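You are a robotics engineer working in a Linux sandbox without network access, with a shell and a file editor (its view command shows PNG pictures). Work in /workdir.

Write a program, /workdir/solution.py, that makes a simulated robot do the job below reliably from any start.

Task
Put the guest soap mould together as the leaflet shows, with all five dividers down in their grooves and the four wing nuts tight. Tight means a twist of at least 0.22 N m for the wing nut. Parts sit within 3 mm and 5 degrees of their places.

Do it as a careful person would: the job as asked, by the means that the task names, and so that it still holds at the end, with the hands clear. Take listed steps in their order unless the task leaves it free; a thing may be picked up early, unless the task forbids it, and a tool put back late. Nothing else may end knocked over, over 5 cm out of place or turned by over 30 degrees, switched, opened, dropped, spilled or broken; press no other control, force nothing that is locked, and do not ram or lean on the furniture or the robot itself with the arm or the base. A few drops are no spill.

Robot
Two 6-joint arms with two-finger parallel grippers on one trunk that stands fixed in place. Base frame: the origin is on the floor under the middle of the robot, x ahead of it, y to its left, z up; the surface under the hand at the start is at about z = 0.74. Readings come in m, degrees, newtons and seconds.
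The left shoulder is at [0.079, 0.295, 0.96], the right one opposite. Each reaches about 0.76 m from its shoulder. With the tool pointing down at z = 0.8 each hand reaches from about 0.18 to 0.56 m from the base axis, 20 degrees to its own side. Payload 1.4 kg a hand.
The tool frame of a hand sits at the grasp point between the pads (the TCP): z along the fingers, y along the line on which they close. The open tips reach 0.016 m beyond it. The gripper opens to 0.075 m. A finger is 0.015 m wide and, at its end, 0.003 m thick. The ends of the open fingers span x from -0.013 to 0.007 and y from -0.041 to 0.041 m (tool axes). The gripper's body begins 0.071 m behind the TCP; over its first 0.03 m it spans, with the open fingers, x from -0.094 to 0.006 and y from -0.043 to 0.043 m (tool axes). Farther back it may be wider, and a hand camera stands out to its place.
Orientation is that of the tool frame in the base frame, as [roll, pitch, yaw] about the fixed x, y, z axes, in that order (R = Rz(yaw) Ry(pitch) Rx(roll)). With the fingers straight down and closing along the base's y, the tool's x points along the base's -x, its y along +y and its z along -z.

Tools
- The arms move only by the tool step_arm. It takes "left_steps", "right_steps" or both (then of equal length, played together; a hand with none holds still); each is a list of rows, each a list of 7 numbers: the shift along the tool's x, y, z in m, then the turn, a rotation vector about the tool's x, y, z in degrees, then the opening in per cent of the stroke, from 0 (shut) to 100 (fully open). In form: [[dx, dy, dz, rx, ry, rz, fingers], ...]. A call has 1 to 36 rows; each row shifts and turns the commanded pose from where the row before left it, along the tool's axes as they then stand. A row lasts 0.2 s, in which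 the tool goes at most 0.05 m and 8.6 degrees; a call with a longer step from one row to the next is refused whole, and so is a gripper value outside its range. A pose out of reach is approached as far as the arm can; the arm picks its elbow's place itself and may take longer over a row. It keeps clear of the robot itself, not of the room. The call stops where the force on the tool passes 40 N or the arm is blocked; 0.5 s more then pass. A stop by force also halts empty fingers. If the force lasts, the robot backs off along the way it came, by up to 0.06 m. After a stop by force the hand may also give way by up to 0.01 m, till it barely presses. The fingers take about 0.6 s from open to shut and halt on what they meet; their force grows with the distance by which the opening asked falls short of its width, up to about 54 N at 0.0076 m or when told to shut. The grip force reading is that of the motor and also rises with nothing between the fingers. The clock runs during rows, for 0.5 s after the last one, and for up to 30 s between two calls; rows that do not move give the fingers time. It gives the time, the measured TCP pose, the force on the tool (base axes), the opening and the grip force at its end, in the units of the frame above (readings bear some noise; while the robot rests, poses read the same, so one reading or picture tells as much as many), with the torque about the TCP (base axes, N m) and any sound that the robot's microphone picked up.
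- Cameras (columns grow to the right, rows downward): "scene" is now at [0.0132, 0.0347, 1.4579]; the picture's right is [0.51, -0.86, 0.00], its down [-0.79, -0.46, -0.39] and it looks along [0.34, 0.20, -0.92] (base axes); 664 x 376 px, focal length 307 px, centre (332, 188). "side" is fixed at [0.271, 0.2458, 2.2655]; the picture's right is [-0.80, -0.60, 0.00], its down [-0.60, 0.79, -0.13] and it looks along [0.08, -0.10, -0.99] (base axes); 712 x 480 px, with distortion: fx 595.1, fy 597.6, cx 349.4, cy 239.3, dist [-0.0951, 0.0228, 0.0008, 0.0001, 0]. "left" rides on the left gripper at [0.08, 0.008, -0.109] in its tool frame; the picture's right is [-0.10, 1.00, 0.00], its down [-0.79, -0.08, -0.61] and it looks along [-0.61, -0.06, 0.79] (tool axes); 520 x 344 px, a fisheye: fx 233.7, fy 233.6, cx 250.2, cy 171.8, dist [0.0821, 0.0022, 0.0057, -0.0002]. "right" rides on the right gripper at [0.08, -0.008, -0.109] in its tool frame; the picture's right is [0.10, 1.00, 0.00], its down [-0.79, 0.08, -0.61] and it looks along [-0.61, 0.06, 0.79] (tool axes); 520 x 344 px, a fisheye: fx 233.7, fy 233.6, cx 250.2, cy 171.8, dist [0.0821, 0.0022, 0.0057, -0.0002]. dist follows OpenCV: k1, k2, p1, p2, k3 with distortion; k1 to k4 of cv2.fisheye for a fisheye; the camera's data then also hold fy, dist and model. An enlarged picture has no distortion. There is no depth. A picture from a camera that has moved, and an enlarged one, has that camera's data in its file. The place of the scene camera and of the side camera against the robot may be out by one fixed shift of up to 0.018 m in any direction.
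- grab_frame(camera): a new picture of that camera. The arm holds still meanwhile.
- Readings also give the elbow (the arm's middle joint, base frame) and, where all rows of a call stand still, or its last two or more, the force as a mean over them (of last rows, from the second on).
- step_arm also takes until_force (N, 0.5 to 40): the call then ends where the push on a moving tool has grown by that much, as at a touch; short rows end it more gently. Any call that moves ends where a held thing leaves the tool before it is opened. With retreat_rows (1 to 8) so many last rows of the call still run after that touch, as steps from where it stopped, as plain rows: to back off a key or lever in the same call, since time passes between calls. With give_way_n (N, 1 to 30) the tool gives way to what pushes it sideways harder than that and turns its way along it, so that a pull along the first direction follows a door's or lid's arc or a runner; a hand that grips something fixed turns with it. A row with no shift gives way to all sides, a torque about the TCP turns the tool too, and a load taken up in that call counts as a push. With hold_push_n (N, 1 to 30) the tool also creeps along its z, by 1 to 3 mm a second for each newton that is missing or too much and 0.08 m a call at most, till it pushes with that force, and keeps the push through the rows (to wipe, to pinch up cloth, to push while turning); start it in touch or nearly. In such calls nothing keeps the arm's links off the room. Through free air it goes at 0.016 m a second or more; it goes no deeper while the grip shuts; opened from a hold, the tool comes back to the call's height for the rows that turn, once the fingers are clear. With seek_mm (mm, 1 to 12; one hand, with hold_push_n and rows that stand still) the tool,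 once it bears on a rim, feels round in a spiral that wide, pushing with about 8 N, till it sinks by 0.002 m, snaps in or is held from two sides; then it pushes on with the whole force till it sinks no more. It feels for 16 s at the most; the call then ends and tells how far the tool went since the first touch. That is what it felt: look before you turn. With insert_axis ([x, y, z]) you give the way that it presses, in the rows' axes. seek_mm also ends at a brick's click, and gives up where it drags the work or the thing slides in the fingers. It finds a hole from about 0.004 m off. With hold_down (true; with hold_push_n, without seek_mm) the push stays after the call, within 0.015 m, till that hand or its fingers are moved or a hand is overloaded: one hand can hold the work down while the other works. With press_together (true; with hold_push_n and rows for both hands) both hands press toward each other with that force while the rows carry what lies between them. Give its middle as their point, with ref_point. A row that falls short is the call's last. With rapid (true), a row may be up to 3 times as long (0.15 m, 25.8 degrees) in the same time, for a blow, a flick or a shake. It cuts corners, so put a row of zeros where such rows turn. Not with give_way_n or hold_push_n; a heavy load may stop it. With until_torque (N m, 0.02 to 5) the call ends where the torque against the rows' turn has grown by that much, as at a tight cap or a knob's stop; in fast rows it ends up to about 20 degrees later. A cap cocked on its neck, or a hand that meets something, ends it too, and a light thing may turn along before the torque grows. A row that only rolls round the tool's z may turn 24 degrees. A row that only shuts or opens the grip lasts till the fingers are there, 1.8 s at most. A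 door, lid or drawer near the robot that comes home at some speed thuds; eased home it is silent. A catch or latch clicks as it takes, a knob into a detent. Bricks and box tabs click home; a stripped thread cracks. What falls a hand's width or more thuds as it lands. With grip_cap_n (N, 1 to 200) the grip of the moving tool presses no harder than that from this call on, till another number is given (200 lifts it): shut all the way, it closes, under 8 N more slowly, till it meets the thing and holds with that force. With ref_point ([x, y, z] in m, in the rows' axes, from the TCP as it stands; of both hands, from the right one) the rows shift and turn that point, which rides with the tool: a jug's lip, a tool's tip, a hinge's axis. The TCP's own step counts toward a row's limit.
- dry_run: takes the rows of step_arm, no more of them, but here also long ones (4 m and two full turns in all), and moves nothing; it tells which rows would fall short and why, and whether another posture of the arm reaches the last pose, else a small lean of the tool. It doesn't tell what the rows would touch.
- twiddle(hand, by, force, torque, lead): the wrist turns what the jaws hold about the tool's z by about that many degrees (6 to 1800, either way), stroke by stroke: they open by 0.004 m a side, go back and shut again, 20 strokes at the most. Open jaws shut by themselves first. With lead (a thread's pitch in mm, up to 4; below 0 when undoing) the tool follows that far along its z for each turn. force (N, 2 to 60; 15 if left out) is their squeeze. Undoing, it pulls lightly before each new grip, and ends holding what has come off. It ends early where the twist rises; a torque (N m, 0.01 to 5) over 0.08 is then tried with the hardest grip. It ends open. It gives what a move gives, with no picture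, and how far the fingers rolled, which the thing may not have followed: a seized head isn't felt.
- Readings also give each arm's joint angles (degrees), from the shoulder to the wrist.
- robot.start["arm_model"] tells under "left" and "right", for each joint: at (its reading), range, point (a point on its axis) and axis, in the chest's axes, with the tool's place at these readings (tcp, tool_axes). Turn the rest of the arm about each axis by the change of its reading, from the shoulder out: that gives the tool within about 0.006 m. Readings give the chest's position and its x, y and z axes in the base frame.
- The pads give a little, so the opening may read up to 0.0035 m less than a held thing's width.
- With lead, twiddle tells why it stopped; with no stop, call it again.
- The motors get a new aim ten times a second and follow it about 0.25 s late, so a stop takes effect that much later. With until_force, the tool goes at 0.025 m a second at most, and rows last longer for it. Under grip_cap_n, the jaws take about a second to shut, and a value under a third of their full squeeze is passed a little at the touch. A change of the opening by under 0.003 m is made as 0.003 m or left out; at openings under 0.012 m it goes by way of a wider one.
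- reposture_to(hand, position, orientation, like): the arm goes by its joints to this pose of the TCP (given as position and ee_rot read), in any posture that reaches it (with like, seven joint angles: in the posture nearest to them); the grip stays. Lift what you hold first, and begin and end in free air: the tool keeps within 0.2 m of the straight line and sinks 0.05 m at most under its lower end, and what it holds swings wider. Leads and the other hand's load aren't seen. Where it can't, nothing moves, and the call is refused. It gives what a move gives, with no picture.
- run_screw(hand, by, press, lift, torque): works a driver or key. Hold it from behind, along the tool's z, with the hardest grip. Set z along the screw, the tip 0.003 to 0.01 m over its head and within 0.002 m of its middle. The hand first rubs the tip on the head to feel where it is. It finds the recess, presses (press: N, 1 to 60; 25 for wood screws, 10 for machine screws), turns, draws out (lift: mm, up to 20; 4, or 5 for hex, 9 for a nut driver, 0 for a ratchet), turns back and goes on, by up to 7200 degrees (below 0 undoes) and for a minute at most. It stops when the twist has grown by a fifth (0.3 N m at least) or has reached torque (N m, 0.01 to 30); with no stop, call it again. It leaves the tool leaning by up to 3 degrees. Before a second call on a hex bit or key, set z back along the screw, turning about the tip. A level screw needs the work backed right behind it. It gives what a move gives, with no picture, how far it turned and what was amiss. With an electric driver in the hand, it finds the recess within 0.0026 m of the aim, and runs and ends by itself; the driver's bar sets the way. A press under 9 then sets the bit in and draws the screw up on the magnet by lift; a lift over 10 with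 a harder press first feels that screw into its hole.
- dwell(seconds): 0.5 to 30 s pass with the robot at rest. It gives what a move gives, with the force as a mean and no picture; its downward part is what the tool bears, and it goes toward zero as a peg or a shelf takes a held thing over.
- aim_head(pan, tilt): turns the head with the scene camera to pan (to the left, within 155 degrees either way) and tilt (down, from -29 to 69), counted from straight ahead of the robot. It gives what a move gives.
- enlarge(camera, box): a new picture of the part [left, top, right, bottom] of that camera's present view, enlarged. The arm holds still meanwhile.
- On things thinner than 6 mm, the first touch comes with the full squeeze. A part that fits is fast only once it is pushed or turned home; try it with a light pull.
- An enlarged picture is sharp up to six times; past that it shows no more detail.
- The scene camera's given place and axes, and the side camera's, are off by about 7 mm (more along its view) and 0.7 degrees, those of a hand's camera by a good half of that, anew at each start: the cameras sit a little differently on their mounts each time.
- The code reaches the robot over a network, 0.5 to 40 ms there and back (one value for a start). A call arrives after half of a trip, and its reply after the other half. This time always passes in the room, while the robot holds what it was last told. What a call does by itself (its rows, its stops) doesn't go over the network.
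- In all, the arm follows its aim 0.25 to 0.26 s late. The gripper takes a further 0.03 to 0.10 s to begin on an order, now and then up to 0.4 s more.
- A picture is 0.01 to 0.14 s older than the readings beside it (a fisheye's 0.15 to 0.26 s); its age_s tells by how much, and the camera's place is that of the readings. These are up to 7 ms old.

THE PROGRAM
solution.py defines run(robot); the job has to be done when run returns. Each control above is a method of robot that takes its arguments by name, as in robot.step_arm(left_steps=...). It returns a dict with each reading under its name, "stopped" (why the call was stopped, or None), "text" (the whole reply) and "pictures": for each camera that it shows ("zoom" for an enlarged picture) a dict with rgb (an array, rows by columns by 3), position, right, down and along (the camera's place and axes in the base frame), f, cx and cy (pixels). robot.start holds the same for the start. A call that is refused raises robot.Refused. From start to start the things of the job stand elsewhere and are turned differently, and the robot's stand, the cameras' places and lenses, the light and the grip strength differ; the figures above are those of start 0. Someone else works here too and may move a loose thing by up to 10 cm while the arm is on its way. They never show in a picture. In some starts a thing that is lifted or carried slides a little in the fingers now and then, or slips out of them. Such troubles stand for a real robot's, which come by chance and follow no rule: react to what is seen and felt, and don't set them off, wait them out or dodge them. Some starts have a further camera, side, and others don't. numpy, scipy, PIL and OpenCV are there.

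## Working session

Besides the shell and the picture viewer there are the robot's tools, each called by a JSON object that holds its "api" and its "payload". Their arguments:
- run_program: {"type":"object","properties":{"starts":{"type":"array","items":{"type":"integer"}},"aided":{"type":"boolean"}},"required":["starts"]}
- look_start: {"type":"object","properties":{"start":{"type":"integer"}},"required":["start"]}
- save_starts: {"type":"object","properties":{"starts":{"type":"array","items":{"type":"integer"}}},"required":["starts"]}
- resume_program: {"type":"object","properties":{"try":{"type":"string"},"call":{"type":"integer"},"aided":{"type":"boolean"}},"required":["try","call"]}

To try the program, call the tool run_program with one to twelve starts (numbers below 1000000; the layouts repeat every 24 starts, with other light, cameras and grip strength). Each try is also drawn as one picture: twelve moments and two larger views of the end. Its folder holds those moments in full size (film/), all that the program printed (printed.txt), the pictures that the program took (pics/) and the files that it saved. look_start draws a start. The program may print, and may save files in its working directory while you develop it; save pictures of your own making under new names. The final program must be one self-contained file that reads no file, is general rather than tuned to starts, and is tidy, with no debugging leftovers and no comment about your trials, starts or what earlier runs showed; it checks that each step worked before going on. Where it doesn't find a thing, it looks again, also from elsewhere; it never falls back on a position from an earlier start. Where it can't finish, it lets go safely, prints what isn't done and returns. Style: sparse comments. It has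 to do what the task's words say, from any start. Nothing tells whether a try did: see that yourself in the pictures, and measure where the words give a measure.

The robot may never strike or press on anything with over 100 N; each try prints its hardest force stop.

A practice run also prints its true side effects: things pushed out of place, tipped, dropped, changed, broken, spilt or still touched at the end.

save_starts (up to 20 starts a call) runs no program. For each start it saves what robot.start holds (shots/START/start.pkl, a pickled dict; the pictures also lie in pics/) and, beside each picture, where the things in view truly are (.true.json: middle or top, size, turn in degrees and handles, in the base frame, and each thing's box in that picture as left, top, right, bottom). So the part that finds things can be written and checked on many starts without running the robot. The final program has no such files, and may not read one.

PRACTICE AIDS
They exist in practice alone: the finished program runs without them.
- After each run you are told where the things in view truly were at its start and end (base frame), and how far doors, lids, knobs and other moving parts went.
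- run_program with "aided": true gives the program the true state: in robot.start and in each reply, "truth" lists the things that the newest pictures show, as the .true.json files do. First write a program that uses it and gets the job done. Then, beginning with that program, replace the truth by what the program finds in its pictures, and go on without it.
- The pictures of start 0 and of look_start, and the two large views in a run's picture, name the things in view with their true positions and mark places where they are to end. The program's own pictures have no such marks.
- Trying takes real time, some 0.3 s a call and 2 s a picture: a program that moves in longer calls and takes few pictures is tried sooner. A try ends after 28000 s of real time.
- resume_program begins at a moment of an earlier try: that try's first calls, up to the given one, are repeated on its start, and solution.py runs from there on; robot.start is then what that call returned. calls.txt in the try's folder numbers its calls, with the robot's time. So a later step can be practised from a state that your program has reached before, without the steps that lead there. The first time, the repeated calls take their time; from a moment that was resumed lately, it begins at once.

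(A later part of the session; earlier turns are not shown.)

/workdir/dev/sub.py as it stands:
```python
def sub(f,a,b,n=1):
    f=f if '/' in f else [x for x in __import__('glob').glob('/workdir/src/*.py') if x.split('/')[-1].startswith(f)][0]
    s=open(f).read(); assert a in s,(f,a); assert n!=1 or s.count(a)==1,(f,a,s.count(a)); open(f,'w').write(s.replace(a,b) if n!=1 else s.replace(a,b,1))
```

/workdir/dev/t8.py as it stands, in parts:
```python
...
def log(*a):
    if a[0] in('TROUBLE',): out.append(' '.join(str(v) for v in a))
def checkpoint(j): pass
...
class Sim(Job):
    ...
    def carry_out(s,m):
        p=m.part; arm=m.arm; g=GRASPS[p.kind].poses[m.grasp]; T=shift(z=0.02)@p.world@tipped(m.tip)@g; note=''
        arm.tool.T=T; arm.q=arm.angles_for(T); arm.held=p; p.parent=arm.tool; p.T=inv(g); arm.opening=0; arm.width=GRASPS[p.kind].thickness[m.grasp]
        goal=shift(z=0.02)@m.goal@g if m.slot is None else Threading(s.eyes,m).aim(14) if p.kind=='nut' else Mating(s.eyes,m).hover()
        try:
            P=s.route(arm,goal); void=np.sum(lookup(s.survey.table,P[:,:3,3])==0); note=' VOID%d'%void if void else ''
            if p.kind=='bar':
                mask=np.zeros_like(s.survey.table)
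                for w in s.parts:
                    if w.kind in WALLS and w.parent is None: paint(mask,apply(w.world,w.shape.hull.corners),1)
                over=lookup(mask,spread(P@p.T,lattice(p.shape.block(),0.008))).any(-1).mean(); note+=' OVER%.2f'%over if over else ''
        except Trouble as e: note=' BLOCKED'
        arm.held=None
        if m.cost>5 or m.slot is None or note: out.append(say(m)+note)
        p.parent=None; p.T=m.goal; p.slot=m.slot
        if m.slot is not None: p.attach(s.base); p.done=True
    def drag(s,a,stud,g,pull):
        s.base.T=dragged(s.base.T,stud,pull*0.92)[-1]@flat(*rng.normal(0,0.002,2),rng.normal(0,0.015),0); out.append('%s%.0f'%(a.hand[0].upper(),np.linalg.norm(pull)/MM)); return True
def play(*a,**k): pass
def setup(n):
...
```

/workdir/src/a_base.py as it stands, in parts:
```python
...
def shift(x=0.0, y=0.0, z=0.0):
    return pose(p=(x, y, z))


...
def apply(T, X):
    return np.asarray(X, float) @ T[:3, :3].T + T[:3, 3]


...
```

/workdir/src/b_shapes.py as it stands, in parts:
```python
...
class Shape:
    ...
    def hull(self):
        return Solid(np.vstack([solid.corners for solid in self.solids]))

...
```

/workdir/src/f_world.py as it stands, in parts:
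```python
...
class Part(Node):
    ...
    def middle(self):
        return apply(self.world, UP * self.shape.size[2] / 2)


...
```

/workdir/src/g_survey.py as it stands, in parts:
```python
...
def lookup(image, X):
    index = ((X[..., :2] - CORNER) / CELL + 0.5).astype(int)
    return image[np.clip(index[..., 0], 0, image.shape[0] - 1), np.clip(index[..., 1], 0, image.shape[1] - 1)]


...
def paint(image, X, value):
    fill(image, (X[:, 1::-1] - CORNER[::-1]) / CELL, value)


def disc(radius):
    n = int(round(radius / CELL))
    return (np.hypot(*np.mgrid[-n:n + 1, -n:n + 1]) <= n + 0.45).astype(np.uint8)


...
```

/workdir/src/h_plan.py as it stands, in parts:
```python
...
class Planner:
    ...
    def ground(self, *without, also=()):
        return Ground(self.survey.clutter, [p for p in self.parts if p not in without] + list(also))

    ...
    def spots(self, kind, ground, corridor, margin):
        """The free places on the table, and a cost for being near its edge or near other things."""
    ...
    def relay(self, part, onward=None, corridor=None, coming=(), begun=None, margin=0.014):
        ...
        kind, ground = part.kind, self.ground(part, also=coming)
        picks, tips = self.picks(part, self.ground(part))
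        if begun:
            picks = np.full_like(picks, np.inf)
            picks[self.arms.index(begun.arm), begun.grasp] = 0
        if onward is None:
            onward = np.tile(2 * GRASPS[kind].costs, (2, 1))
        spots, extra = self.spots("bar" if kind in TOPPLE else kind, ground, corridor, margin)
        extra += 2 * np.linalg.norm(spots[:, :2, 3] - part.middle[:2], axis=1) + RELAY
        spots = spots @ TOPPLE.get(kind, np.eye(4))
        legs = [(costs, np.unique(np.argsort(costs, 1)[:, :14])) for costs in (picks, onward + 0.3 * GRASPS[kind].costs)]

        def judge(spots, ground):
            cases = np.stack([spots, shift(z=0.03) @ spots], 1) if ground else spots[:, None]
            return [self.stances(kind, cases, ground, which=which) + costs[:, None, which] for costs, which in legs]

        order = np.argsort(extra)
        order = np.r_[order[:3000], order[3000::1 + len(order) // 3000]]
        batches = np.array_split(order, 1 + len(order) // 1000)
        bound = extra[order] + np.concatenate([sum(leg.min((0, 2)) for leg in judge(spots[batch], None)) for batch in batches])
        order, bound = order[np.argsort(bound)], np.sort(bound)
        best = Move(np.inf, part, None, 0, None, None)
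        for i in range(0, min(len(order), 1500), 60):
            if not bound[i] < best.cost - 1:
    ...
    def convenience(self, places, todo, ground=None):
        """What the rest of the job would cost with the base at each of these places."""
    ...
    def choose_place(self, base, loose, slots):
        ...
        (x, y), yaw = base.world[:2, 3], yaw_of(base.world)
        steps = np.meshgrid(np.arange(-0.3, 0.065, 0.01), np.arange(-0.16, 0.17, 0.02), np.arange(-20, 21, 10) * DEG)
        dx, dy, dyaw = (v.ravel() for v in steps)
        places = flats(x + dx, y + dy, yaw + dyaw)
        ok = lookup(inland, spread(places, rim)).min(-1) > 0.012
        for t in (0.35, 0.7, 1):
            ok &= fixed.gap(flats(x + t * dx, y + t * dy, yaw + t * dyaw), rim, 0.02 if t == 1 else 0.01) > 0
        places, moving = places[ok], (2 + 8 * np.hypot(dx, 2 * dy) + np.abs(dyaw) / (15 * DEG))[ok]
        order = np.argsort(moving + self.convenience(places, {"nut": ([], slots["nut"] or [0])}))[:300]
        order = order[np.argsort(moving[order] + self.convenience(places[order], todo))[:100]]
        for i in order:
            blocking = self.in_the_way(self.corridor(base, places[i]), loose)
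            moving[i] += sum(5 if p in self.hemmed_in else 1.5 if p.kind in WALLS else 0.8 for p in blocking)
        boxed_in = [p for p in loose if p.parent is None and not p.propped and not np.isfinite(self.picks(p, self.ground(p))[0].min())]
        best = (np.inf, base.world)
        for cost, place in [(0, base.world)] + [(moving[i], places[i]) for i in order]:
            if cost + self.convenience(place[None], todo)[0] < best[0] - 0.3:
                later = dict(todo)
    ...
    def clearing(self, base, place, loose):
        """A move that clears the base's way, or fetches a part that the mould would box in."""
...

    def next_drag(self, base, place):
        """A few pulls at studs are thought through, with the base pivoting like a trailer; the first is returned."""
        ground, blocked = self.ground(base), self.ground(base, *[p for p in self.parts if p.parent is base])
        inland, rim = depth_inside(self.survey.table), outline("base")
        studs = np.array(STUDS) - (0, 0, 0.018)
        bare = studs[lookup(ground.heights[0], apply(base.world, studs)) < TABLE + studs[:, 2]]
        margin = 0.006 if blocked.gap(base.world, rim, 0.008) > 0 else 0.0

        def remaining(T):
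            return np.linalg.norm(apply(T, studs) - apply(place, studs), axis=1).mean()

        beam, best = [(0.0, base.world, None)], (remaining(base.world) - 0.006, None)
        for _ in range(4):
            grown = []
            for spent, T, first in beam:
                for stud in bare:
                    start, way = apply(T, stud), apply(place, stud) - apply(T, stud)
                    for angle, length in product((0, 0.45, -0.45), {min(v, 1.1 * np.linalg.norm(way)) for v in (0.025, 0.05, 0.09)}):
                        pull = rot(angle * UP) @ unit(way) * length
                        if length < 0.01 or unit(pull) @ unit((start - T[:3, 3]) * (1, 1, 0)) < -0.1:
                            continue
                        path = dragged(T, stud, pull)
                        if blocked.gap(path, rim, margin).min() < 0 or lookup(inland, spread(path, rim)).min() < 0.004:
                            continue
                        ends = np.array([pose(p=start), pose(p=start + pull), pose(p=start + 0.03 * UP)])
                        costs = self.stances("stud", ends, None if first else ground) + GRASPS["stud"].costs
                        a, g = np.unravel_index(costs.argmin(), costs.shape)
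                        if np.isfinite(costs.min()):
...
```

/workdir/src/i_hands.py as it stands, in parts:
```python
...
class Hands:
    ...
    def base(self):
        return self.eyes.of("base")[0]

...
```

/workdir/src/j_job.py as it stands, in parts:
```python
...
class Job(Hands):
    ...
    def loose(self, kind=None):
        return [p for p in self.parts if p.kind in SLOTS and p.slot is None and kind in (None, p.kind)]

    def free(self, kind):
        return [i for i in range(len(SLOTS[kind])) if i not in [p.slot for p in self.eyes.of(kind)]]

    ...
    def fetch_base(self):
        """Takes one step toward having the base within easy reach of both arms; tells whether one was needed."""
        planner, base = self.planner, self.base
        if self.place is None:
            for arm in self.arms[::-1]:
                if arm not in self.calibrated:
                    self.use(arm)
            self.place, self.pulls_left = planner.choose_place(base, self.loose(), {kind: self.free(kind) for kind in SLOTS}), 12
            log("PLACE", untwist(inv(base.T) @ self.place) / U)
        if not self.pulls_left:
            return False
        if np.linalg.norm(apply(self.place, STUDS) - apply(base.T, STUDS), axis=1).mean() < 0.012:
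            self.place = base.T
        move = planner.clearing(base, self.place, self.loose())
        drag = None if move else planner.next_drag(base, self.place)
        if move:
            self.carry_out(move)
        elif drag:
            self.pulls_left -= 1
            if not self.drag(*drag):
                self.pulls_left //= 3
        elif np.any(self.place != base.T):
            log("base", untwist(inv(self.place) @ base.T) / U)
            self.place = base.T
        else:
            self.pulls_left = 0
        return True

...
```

```bash
cd /workdir && sed -i 's/^def play(\*a,\*\*k): pass/def play(*a,**k): pass\ndef parked(a): return 0/' dev/t8.py; export OMP_NUM_THREADS=1 OPENBLAS_NUM_THREADS=1; (python3 dev/t8.py a $(seq 24 35) > /tmp/a.txt 2>&1 &  python3 dev/t8.py b $(seq 36 47) > /tmp/b.txt 2>&1; wait); cat /tmp/a.txt /tmp/b.txt | cut -c1-420
```

```text
Traceback (most recent call last):
  File "/workdir/dev/t8.py", line 51, in <module>
    rng=np.random.default_rng(n); j=setup(n); out=[]; t0=time.time(); j.work()
                                                                      ~~~~~~^^
  File "/workdir/src/j_job.py", line 134, in work
    self.step()
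    ~~~~~~~~~^^
  File "/workdir/src/j_job.py", line 120, in step
    self.carry_out(self.planner.next_move(parts, {i: self.base.world @ SLOTS[kind][i] for i in self.free(kind)}))
    ~~~~~~~~~~~~~~^^^^^^^^^^^^^^^^^^^^^^^^^^^^^^^^^^^^^^^^^^^^^^^^^^^^^^^^^^^^^^^^^^^^^^^^^^^^^^^^^^^^^^^^^^^^^^^
  File "/workdir/dev/t8.py", line 14, in carry_out
    goal=shift(z=0.02)@m.goal@g if m.slot is None else Threading(s.eyes,m).aim(14) if p.kind=='nut' else Mating(s.eyes,m).hover()
                                                                                                         ~~~~~~~~~~~~~~~~~~~~~~^^
  File "/workdir/src/i_mate.py", line 55, in hover
    return self.aim(-BACK, 0, 0, self.entry + 15, self.entry + 27)
           ~~~~~~~~^^^^^^^^^^^^^^^^^^^^^^^^^^^^^^^^^^^^^^^^^^^^^^^
  File "/workdir/src/i_mate.py", line 36, in aim
    return self.seat() @ shift(self.far * x, (far_y + near_y) / 2, (far_z + near_z) / 2) @ slant @ inv(self.part.T)
           ~~~~~~~~~^^
  File "/workdir/src/i_mate.py", line 29, in seat
    end[:] = apply(host.T @ inv(host.nominal), end)
                            ~~~^^^^^^^^^^^^^^
  File "/workdir/src/a_base.py", line 64, in inv
    return pose(T[:3, :3].T, -T[:3, :3].T @ T[:3, 3])
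                ~^^^^^^^^
TypeError: 'NoneType' object is not subscriptable
Traceback (most recent call last):
  File "/workdir/dev/t8.py", line 51, in <module>
    rng=np.random.default_rng(n); j=setup(n); out=[]; t0=time.time(); j.work()
                                                                      ~~~~~~^^
  File "/workdir/src/j_job.py", line 134, in work
    self.step()
    ~~~~~~~~~^^
  File "/workdir/src/j_job.py", line 120, in step
    self.carry_out(self.planner.next_move(parts, {i: self.base.world @ SLOTS[kind][i] for i in self.free(kind)}))
    ~~~~~~~~~~~~~~^^^^^^^^^^^^^^^^^^^^^^^^^^^^^^^^^^^^^^^^^^^^^^^^^^^^^^^^^^^^^^^^^^^^^^^^^^^^^^^^^^^^^^^^^^^^^^^
  File "/workdir/dev/t8.py", line 14, in carry_out
    goal=shift(z=0.02)@m.goal@g if m.slot is None else Threading(s.eyes,m).aim(14) if p.kind=='nut' else Mating(s.eyes,m).hover()
                                                                                                         ~~~~~~~~~~~~~~~~~~~~~~^^
  File "/workdir/src/i_mate.py", line 55, in hover
    return self.aim(-BACK, 0, 0, self.entry + 15, self.entry + 27)
           ~~~~~~~~^^^^^^^^^^^^^^^^^^^^^^^^^^^^^^^^^^^^^^^^^^^^^^^
  File "/workdir/src/i_mate.py", line 36, in aim
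    return self.seat() @ shift(self.far * x, (far_y + near_y) / 2, (far_z + near_z) / 2) @ slant @ inv(self.part.T)
           ~~~~~~~~~^^
  File "/workdir/src/i_mate.py", line 29, in seat
    end[:] = apply(host.T @ inv(host.nominal), end)
                            ~~~^^^^^^^^^^^^^^
  File "/workdir/src/a_base.py", line 64, in inv
    return pose(T[:3, :3].T, -T[:3, :3].T @ T[:3, 3])
                ~^^^^^^^^
TypeError: 'NoneType' object is not subscriptable
```

```bash
cd /workdir && sed -i 's/p.attach(s.base); p.done=True/p.attach(s.base); p.done=True; p.nominal=p.T/' dev/t8.py; export OMP_NUM_THREADS=1 OPENBLAS_NUM_THREADS=1; (python3 dev/t8.py a $(seq 24 35) > /tmp/a.txt 2>&1 &  python3 dev/t8.py b $(seq 36 47) > /tmp/b.txt 2>&1; wait); cat /tmp/a.txt /tmp/b.txt | cut -c1-420
```

```text
Still running in the background as job /tmp/bash_jobs.1000/87c0ca043682 (pid 8217).
```

```bash
cd /workdir; cat /tmp/a.txt /tmp/b.txt | sed 's/ dx[-0-9]* l[-0-9]*//g; s/RELAY/R/g' | cut -c1-400
```

```text
24 82s  [ 0.33  0.1  95.18] bar R l c3.8 OVER0.26 | bar R r c3.8 | L50 | L90 | L90 | nut R l c4.4
25 93s  [ 0.41  0.03 92.35] bar R l c3.8 OVER0.62 | bar R r c4.5 | nut R r c3.5 | nut R l c4.1 | R90 | L90 | L86 | long R l c3.2 | nut R r c6.1
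26 96s  [ 0.31  0.07 81.01] bar R l c4.7 OVER0.39 | bar R l c4.0 OVER0.56 | L90 | nut R l c3.3 | L90 | L50
27 109s  [ 0.34  0.13 96.59] bar R r c3.5 | bar R l c3.8 OVER0.62 | nut R r c3.5 | L90 | L90 | long R l c3.1 | L50 | nut R l c3.9 | L90 | blue>1 r c1.3 VOID1
28 77s  [ 0.37  0.11 89.6 ] short R l c3.3 | bar R l c3.5 | L50 | L65 | nut R r c4.6
29 70s  [  0.35   0.02 178.34] bar R r c4.0 | bar R l c4.4 OVER0.53 | L90 | L90 | L15 | long R l c3.6 | nut R l c3.8
30 96s  [ 0.38  0.12 91.09] bar R l c4.4 OVER0.68 | bar R l c4.4 OVER0.35 | nut R l c3.3 | nut R r c3.5 | L90 | L90 | L43 | blue>0 r c2.0 VOID7 | blue>2 r c3.7 VOID2
31 93s  [ 0.4   0.22 92.92] bar R l c3.9 OVER0.45 | bar R l c6.7 | L90 | long R l c5.7 | L90 | L50 | L90 | short R l c3.1
32 89s  [ 0.38  0.   89.13] bar R l c4.1 OVER0.52 | bar R r c4.3 | L90 | long R l c3.6 | R90 | R90 | L50 | long R l c3.3 | nut R r c4.6
33 79s  [ 0.35  0.08 86.  ] bar R l c3.7 OVER0.21 | bar R l c3.7 OVER0.68 | nut R l c3.3 | R50 | L90 | L90 | long R l c5.0 | L50 | L50 | short R l c3.0 | blue>2 r c1.7 VOID3 | nut R r c5.5
34 79s  [ 0.38  0.07 92.24] bar R r c3.7 | bar R l c3.3 | nut R l c3.6 | nut R l c3.5 | L90 | L90 | L25 | long R l c3.1 | short R l c3.0 | nut R l c4.8
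35 73s  [  0.36   0.05 104.02] bar R l c3.9 OVER0.49 | bar R l c4.7 OVER0.44 | L90 | R90 | L50 | short R l c3.3 | nut R r c4.7
36 107s  [ 0.35  0.14 92.68] short R l c3.2 | bar R l c3.5 OVER0.51 | bar R l c3.3 | L50 | L90 | long R l c3.1 | L90 | L36 | long R l c3.9 | short R l c3.3 | nut R r c4.8
37 109s  [ 0.37  0.18 82.27] bar R l c3.5 OVER0.41 | bar R l c3.6 | nut R r c3.7 | L90 | L90 | L50 | L70 | short R l c3.0 | nut R l c4.0
38 87s  [ 0.36  0.02 88.64] bar R l c3.8 OVER0.76 | bar R l c5.5 OVER0.29 | L90 | long R l c3.8 | L50 | R90 | L36 | short R l c3.3 | nut R l c4.3
39 92s FAILED [0.42 0.19 1.65] bar R l c4.6 OVER0.43 | bar R l c4.7 OVER0.76 | nut R l c3.4 | L90 | L90 | TROUBLE no way to bring a wing nut to its place | TROUBLE no way to bring a wing nut to its place | TROUBLE no way to bring a wing nut to its place | TROUBLE no way to bring a wing nut to its place
40 94s  [ 0.36  0.05 76.84] bar R l c3.6 OVER0.43 | bar R l c3.9 OVER0.53 | nut R r c3.3 | L50 | L50 | L90 | nut R r c4.1
41 111s FAILED [ 0.45  0.03 87.36] bar R l c3.9 OVER0.70 | bar R l c5.3 OVER0.33 | nut R r c3.4 | nut R r c4.0 | R90 | L90 | R90 | long R l c4.3 | blue>1 r c1.6 VOID4 | nut R r c5.2 | nut R r c6.8 | TROUBLE no way to bring a wing nut to its place | TROUBLE no way to bring a wing nut to its place | TROUBLE no way to bring a wing nut to its place | TROUBLE no way to bring a wing nut to its place
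42 88s  [ 0.39  0.07 86.82] bar R r c3.5 | bar R l c3.8 OVER0.77 | nut R r c4.1 | L90 | long R l c4.0 | L90 | nut R l c3.2 | R90 | L61 | long R l c3.6 | nut R r c4.0
43 73s  [ 0.35  0.13 79.12] bar R r c3.6 | L90 | long R l c3.3 | L62 | nut R r c5.1 | nut R l c6.1 | nut R l c6.5 tip10/0
44 69s  [ 0.45  0.24 90.24] bar R l c4.0 OVER0.71 | nut R l c3.3 | L50 | L90 | L49
45 92s  [ 0.34  0.09 73.14] bar R l c3.2 OVER0.47 | bar R l c3.7 | nut R r c3.4 | nut R r c3.7 | L50 | long R l c4.3 | L90 | L75 | short R l c3.1
46 76s  [ 0.35  0.14 84.31] bar R l c4.1 | bar R l c3.7 OVER0.45 | nut R r c3.5 | L50 | L90 | L90 | blue>0 r c2.9 VOID1 | nut R l c4.6
47 91s  [ 0.35  0.07 81.86] bar R l c3.5 OVER0.28 | bar R l c3.8 | nut R r c3.8 | nut R r c3.4 | R90 | L90 | L25 | L90 | L20 | nut R l c5.3
```

```bash
cd /workdir && sed -i "s/if a\[0\] in('TROUBLE',): out/if a[0] in('TROUBLE','PLACE','base'): out/" dev/t8.py; export OMP_NUM_THREADS=1 OPENBLAS_NUM_THREADS=1; (python3 dev/t8.py a 39 > /tmp/a.txt 2>&1 &  python3 dev/t8.py b 41 > /tmp/b.txt 2>&1; wait); cat /tmp/a.txt /tmp/b.txt | cut -c1-900; python3 -c "
import cv2,numpy as np
cv2.imwrite('pics/c.png',cv2.resize(np.vstack([cv2.imread('pics/%s.png'%k)[:,:430] for k in 'ab']),None,fx=2,fy=2))"
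```

```text
39 71s FAILED [0.42 0.19 1.65] PLACE [-139.72   60.64    0.02   -0.      0.01   -0.  ] | bar RELAY l c4.6 dx10 l0 OVER0.43 | bar RELAY l c4.7 dx0 l-18 OVER0.76 | nut RELAY l c3.4 dx0 l-12 | L90 | L90 | TROUBLE no way to bring a wing nut to its place | PLACE [-9.42 20.28  0.    0.    0.    0.  ] | base [  9.42 -20.28   0.     0.     0.    -0.  ] | TROUBLE no way to bring a wing nut to its place | PLACE [-9.42 20.28  0.    0.    0.    0.  ] | base [  9.42 -20.28   0.     0.     0.    -0.  ] | TROUBLE no way to bring a wing nut to its place | PLACE [-9.42 20.28  0.    0.    0.    0.  ] | base [  9.42 -20.28   0.     0.     0.    -0.  ] | TROUBLE no way to bring a wing nut to its place
41 92s FAILED [ 0.45  0.03 87.36] PLACE [-14.07 193.65   0.04   0.01   0.   -10.  ] | bar RELAY l c3.9 dx10 l-10 OVER0.70 | bar RELAY l c5.3 dx10 l-10 OVER0.33 | nut RELAY r c3.4 dx0 l-12 | nut RELAY r c4.0 dx0 l-12 | R90 | L90 | R90 | base [  3.15 -15.82   0.     0.     0.    -0.37] | long RELAY l c4.3 dx18 l-18 | blue>1 r c1.6 dx44 l-18 VOID4 | nut RELAY r c5.2 dx0 l-12 | nut RELAY r c6.8 dx12 l-20 | TROUBLE no way to bring a wing nut to its place | PLACE [ 20.9  -19.06   0.     0.     0.   -20.  ] | base [-26.16  10.76   0.     0.     0.    20.  ] | TROUBLE no way to bring a wing nut to its place | PLACE [ 20.9  -19.06   0.     0.     0.   -20.  ] | base [-26.16  10.76   0.     0.     0.    20.  ] | TROUBLE no way to bring a wing nut to its place | PLACE [ 20.9  -19.06   0.     0.     0.   -20.  ] | base [-26.16  10.76   0.     0.     0.    20.  ] | TROUBLE no way to bring a wing nut 
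```

View /workdir/pics/c.png

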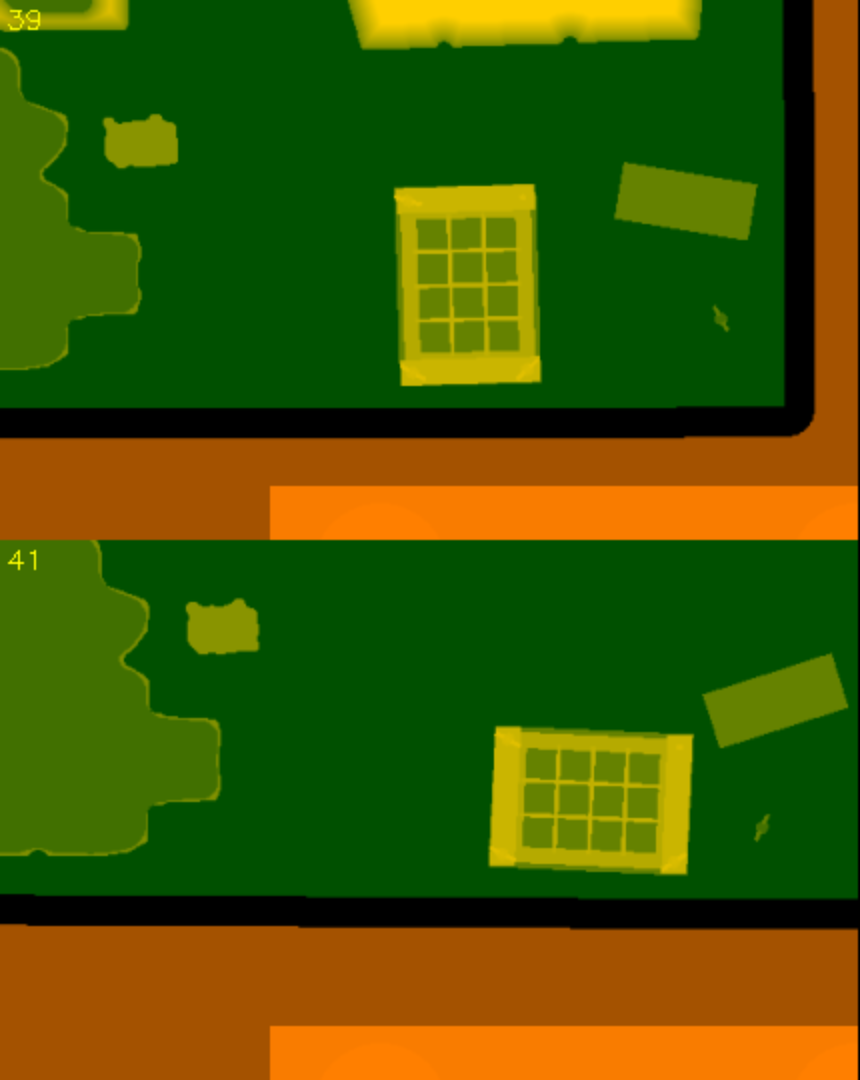

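```bash
cd /workdir && python3 - <<'EOF'
exec(open('/workdir/dev/sub.py').read())
sub('h_p','''        order = np.argsort(moving + self.convenience(places, {"nut": ([], slots["nut"] or [0])}))[:300]
''','''        nuts = {"nut": ([], slots["nut"] or [0])}
        costs = moving + self.convenience(places, nuts)
        order = np.argsort(costs)[:500]
        for error in (shift(0.012, 0.008), shift(0.012, -0.008)):
            risk = 2 * np.isinf(self.convenience(error @ places[order], nuts))
            moving[order] += risk
            costs[order] += risk
        order = np.argsort(costs)[:300]
''')
sub('h_p','''        studs = np.array(STUDS) - (0, 0, 0.018)
        bare = studs[lookup(ground.heights[0], apply(base.world, studs)) < TABLE + studs[:, 2]]
''','''        studs = np.array(STUDS)
        around = lookup(ground.heights[0], apply(base.world, studs)) - TABLE
        studs[:, 2] = np.maximum(STUD_TOP - 0.018, around + 0.003)
        bare = studs[around < STUD_TOP - 0.008]
''')
sub('h_p','''    def next_drag(self, base, place):''','''    def next_drag(self, base, place, slack):''')
sub('h_p','''(remaining(base.world) - 0.006, None)''','''(remaining(base.world) - slack, None)''')
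sub('h_p','''if length < 0.01 or''','''if length < 0.007 or''')
sub('h_p','''        extra += 2 * np.linalg.norm(spots[:, :2, 3] - part.middle[:2], axis=1) + RELAY
''','''        extra += 2 * np.linalg.norm(spots[:, :2, 3] - part.middle[:2], axis=1) + RELAY
        if kind not in WALLS:
            frail = np.zeros_like(self.survey.table)
            for wall in [p for p in self.parts if p.kind in (*WALLS, *DIVIDERS) and p.slot is None]:
                paint(frail, apply(wall.world, wall.shape.hull.corners), 1)
            frail = cv2.dilate(frail, disc(0.3 * part.shape.size[0]))
            extra += 8 * part.shape.size[0] / 0.172 * lookup(frail, np.linspace(part.middle, spots[:, :3, 3], 12)).mean(0)
''')
sub('j_j','''        if np.linalg.norm(apply(self.place, STUDS) - apply(base.T, STUDS), axis=1).mean() < 0.012:
            self.place = base.T
        move = planner.clearing(base, self.place, self.loose())
        drag = None if move else planner.next_drag(base, self.place)
''','''        workable = np.isfinite(planner.convenience(base.T[None], {"nut": ([], self.free("nut") or [0])})[0])
        if workable and np.linalg.norm(apply(self.place, STUDS) - apply(base.T, STUDS), axis=1).mean() < 0.012:
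            self.place = base.T
        move = planner.clearing(base, self.place, self.loose())
        drag = None if move else planner.next_drag(base, self.place, 0.006 if workable else -0.006)
''')
EOF
sed -i "s/if a\[0\] in('TROUBLE','PLACE','base'): out/if a[0] in('TROUBLE','base'): out/" dev/t8.py; export OMP_NUM_THREADS=1 OPENBLAS_NUM_THREADS=1; (python3 dev/t8.py a 39 25 30 35 > /tmp/a.txt 2>&1 &  python3 dev/t8.py b 41 38 42 17 > /tmp/b.txt 2>&1; wait); cat /tmp/a.txt /tmp/b.txt | sed 's/ dx[-0-9]* l[-0-9]*//g; s/RELAY/R/g' | cut -c1-500
```

```text
39 87s  [ 0.41  0.21 -0.34] long R l c3.1 | bar R l c8.3 OVER0.39 | bar R l c10.8 OVER0.70 | nut R l c3.4 | L90 | L90 | L16 | nut R r c3.9
25 81s  [ 0.41  0.03 92.35] bar R l c7.8 OVER0.62 | bar R l c10.3 OVER0.53 | nut R r c3.4 | nut R r c3.6 | R90 | L90 | L86 | long R l c3.3 | nut R r c6.1
30 95s  [ 0.38  0.12 91.09] bar R l c5.1 | bar R l c7.3 OVER0.38 | nut R r c4.0 | nut R r c3.9 | L90 | L90 | L43 | blue>2 r c3.7 VOID2
35 89s  [  0.36   0.05 104.02] bar R l c6.3 OVER0.43 | bar R l c8.4 OVER0.42 | L90 | R90 | L50 | short R l c3.2 | nut R r c4.7
41 103s  [ 0.43  0.03 87.2 ] bar R l c8.6 OVER0.69 | bar R l c4.6 | nut R r c3.4 | nut R r c4.0 | R90 | L90 | R90 | L19 | R18 | long R l c3.7 | nut R r c5.3 | nut R r c5.0
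38 73s  [ 0.36  0.02 88.64] bar R l c7.8 OVER0.77 | bar R l c9.5 OVER0.29 | L90 | long R l c3.8 | L50 | R90 | L36 | short R l c3.3 | nut R l c4.3
42 89s  [ 0.39  0.07 86.82] bar R r c3.5 | bar R l c9.3 OVER0.76 | nut R r c4.1 | L90 | long R l c4.0 | L90 | nut R l c3.2 | R90 | L61 | long R l c3.6 | nut R r c4.0
17 105s  [ 0.43  0.03 86.86] bar R l c8.0 OVER0.57 | bar R l c4.1 | nut R r c3.5 | nut R r c4.3 | R90 | L90 | R90 | L25 | L25 | long R l c3.8 | blue>1 r c1.3 VOID1 | nut R r c5.4 | nut R r c4.6
```

```bash
cd /workdir && ls && wc -l src/* && cat dev/stub.py && cat dev/build.py
```

```text
data
dev
pics
runs
shots
solution.py
src
src_032
start0
   103 src/a_base.py
   211 src/b_shapes.py
   398 src/c_vision.py
    57 src/d_chain.py
   222 src/e_arm.py
   114 src/f_world.py
   282 src/g_survey.py
   400 src/h_plan.py
   318 src/i_hands.py
   108 src/i_mate.py
   109 src/i_nut.py
   161 src/j_job.py
  2483 total
exec(open('/workdir/dev/aid.py').read())
def run(robot):
    job=Job(Counted(robot)); job.PATIENCE=6
    try: job.work(); job.finish()
    except Exception: log(traceback.format_exc())
    log('END',job.undone())
import glob,re,sys,ast
src=''.join(open(f).read() for f in sorted(glob.glob('/workdir/src/*.py')))
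out=[]
for l in src.split('\n'):
    s=l.strip()
    if s.startswith(('log(','self.say(','checkpoint(')) or s.endswith('# dev'): continue
    out.append(l)
t='\n'.join(out)
t=re.sub(r'\n{3,}(?=    def |    @)','\n\n',t); t=re.sub(r'\n{4,}','\n\n\n',t).rstrip()+'\n'
tree=ast.parse(t)
for f in ast.walk(tree):
    if isinstance(f,ast.FunctionDef):
        st={n.id for n in ast.walk(f) if isinstance(n,ast.Name) and isinstance(n.ctx,ast.Store)}|{a.arg for a in f.args.args}
        ld={n.id for n in ast.walk(f) if isinstance(n,ast.Name) and isinstance(n.ctx,ast.Load)}
        u=st-ld-{'_','self'}
        if u: print('unused in',f.name,u)
names=[n.name for n in ast.walk(tree) if isinstance(n,(ast.FunctionDef,ast.ClassDef))]+[x.id for n in tree.body if isinstance(n,ast.Assign) for g in n.targets for x in ast.walk(g) if isinstance(x,ast.Name)]
print('never used:',[n for n in names if len(re.findall(r'\b%s\b'%n,t))<2])
import builtins
defined=set(names)|set(dir(builtins))|{(a.asname or a.name) for n in ast.walk(tree) if isinstance(n,(ast.Import,ast.ImportFrom)) for a in n.names}|{n.id for n in ast.walk(tree) if isinstance(n,ast.Name) and isinstance(n.ctx,ast.Store)}|{n.arg for n in ast.walk(tree) if isinstance(n,ast.arg)}|{n.name for n in ast.walk(tree) if isinstance(n,ast.ExceptHandler)}
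print('undefined:',{n.id for n in ast.walk(tree) if isinstance(n,ast.Name)}-defined, 'lines',t.count('\n'),'longest',max(map(len,t.split('\n'))))
open(sys.argv[1] if len(sys.argv)>1 else '/workdir/dev/built.py','w').write(t)
```

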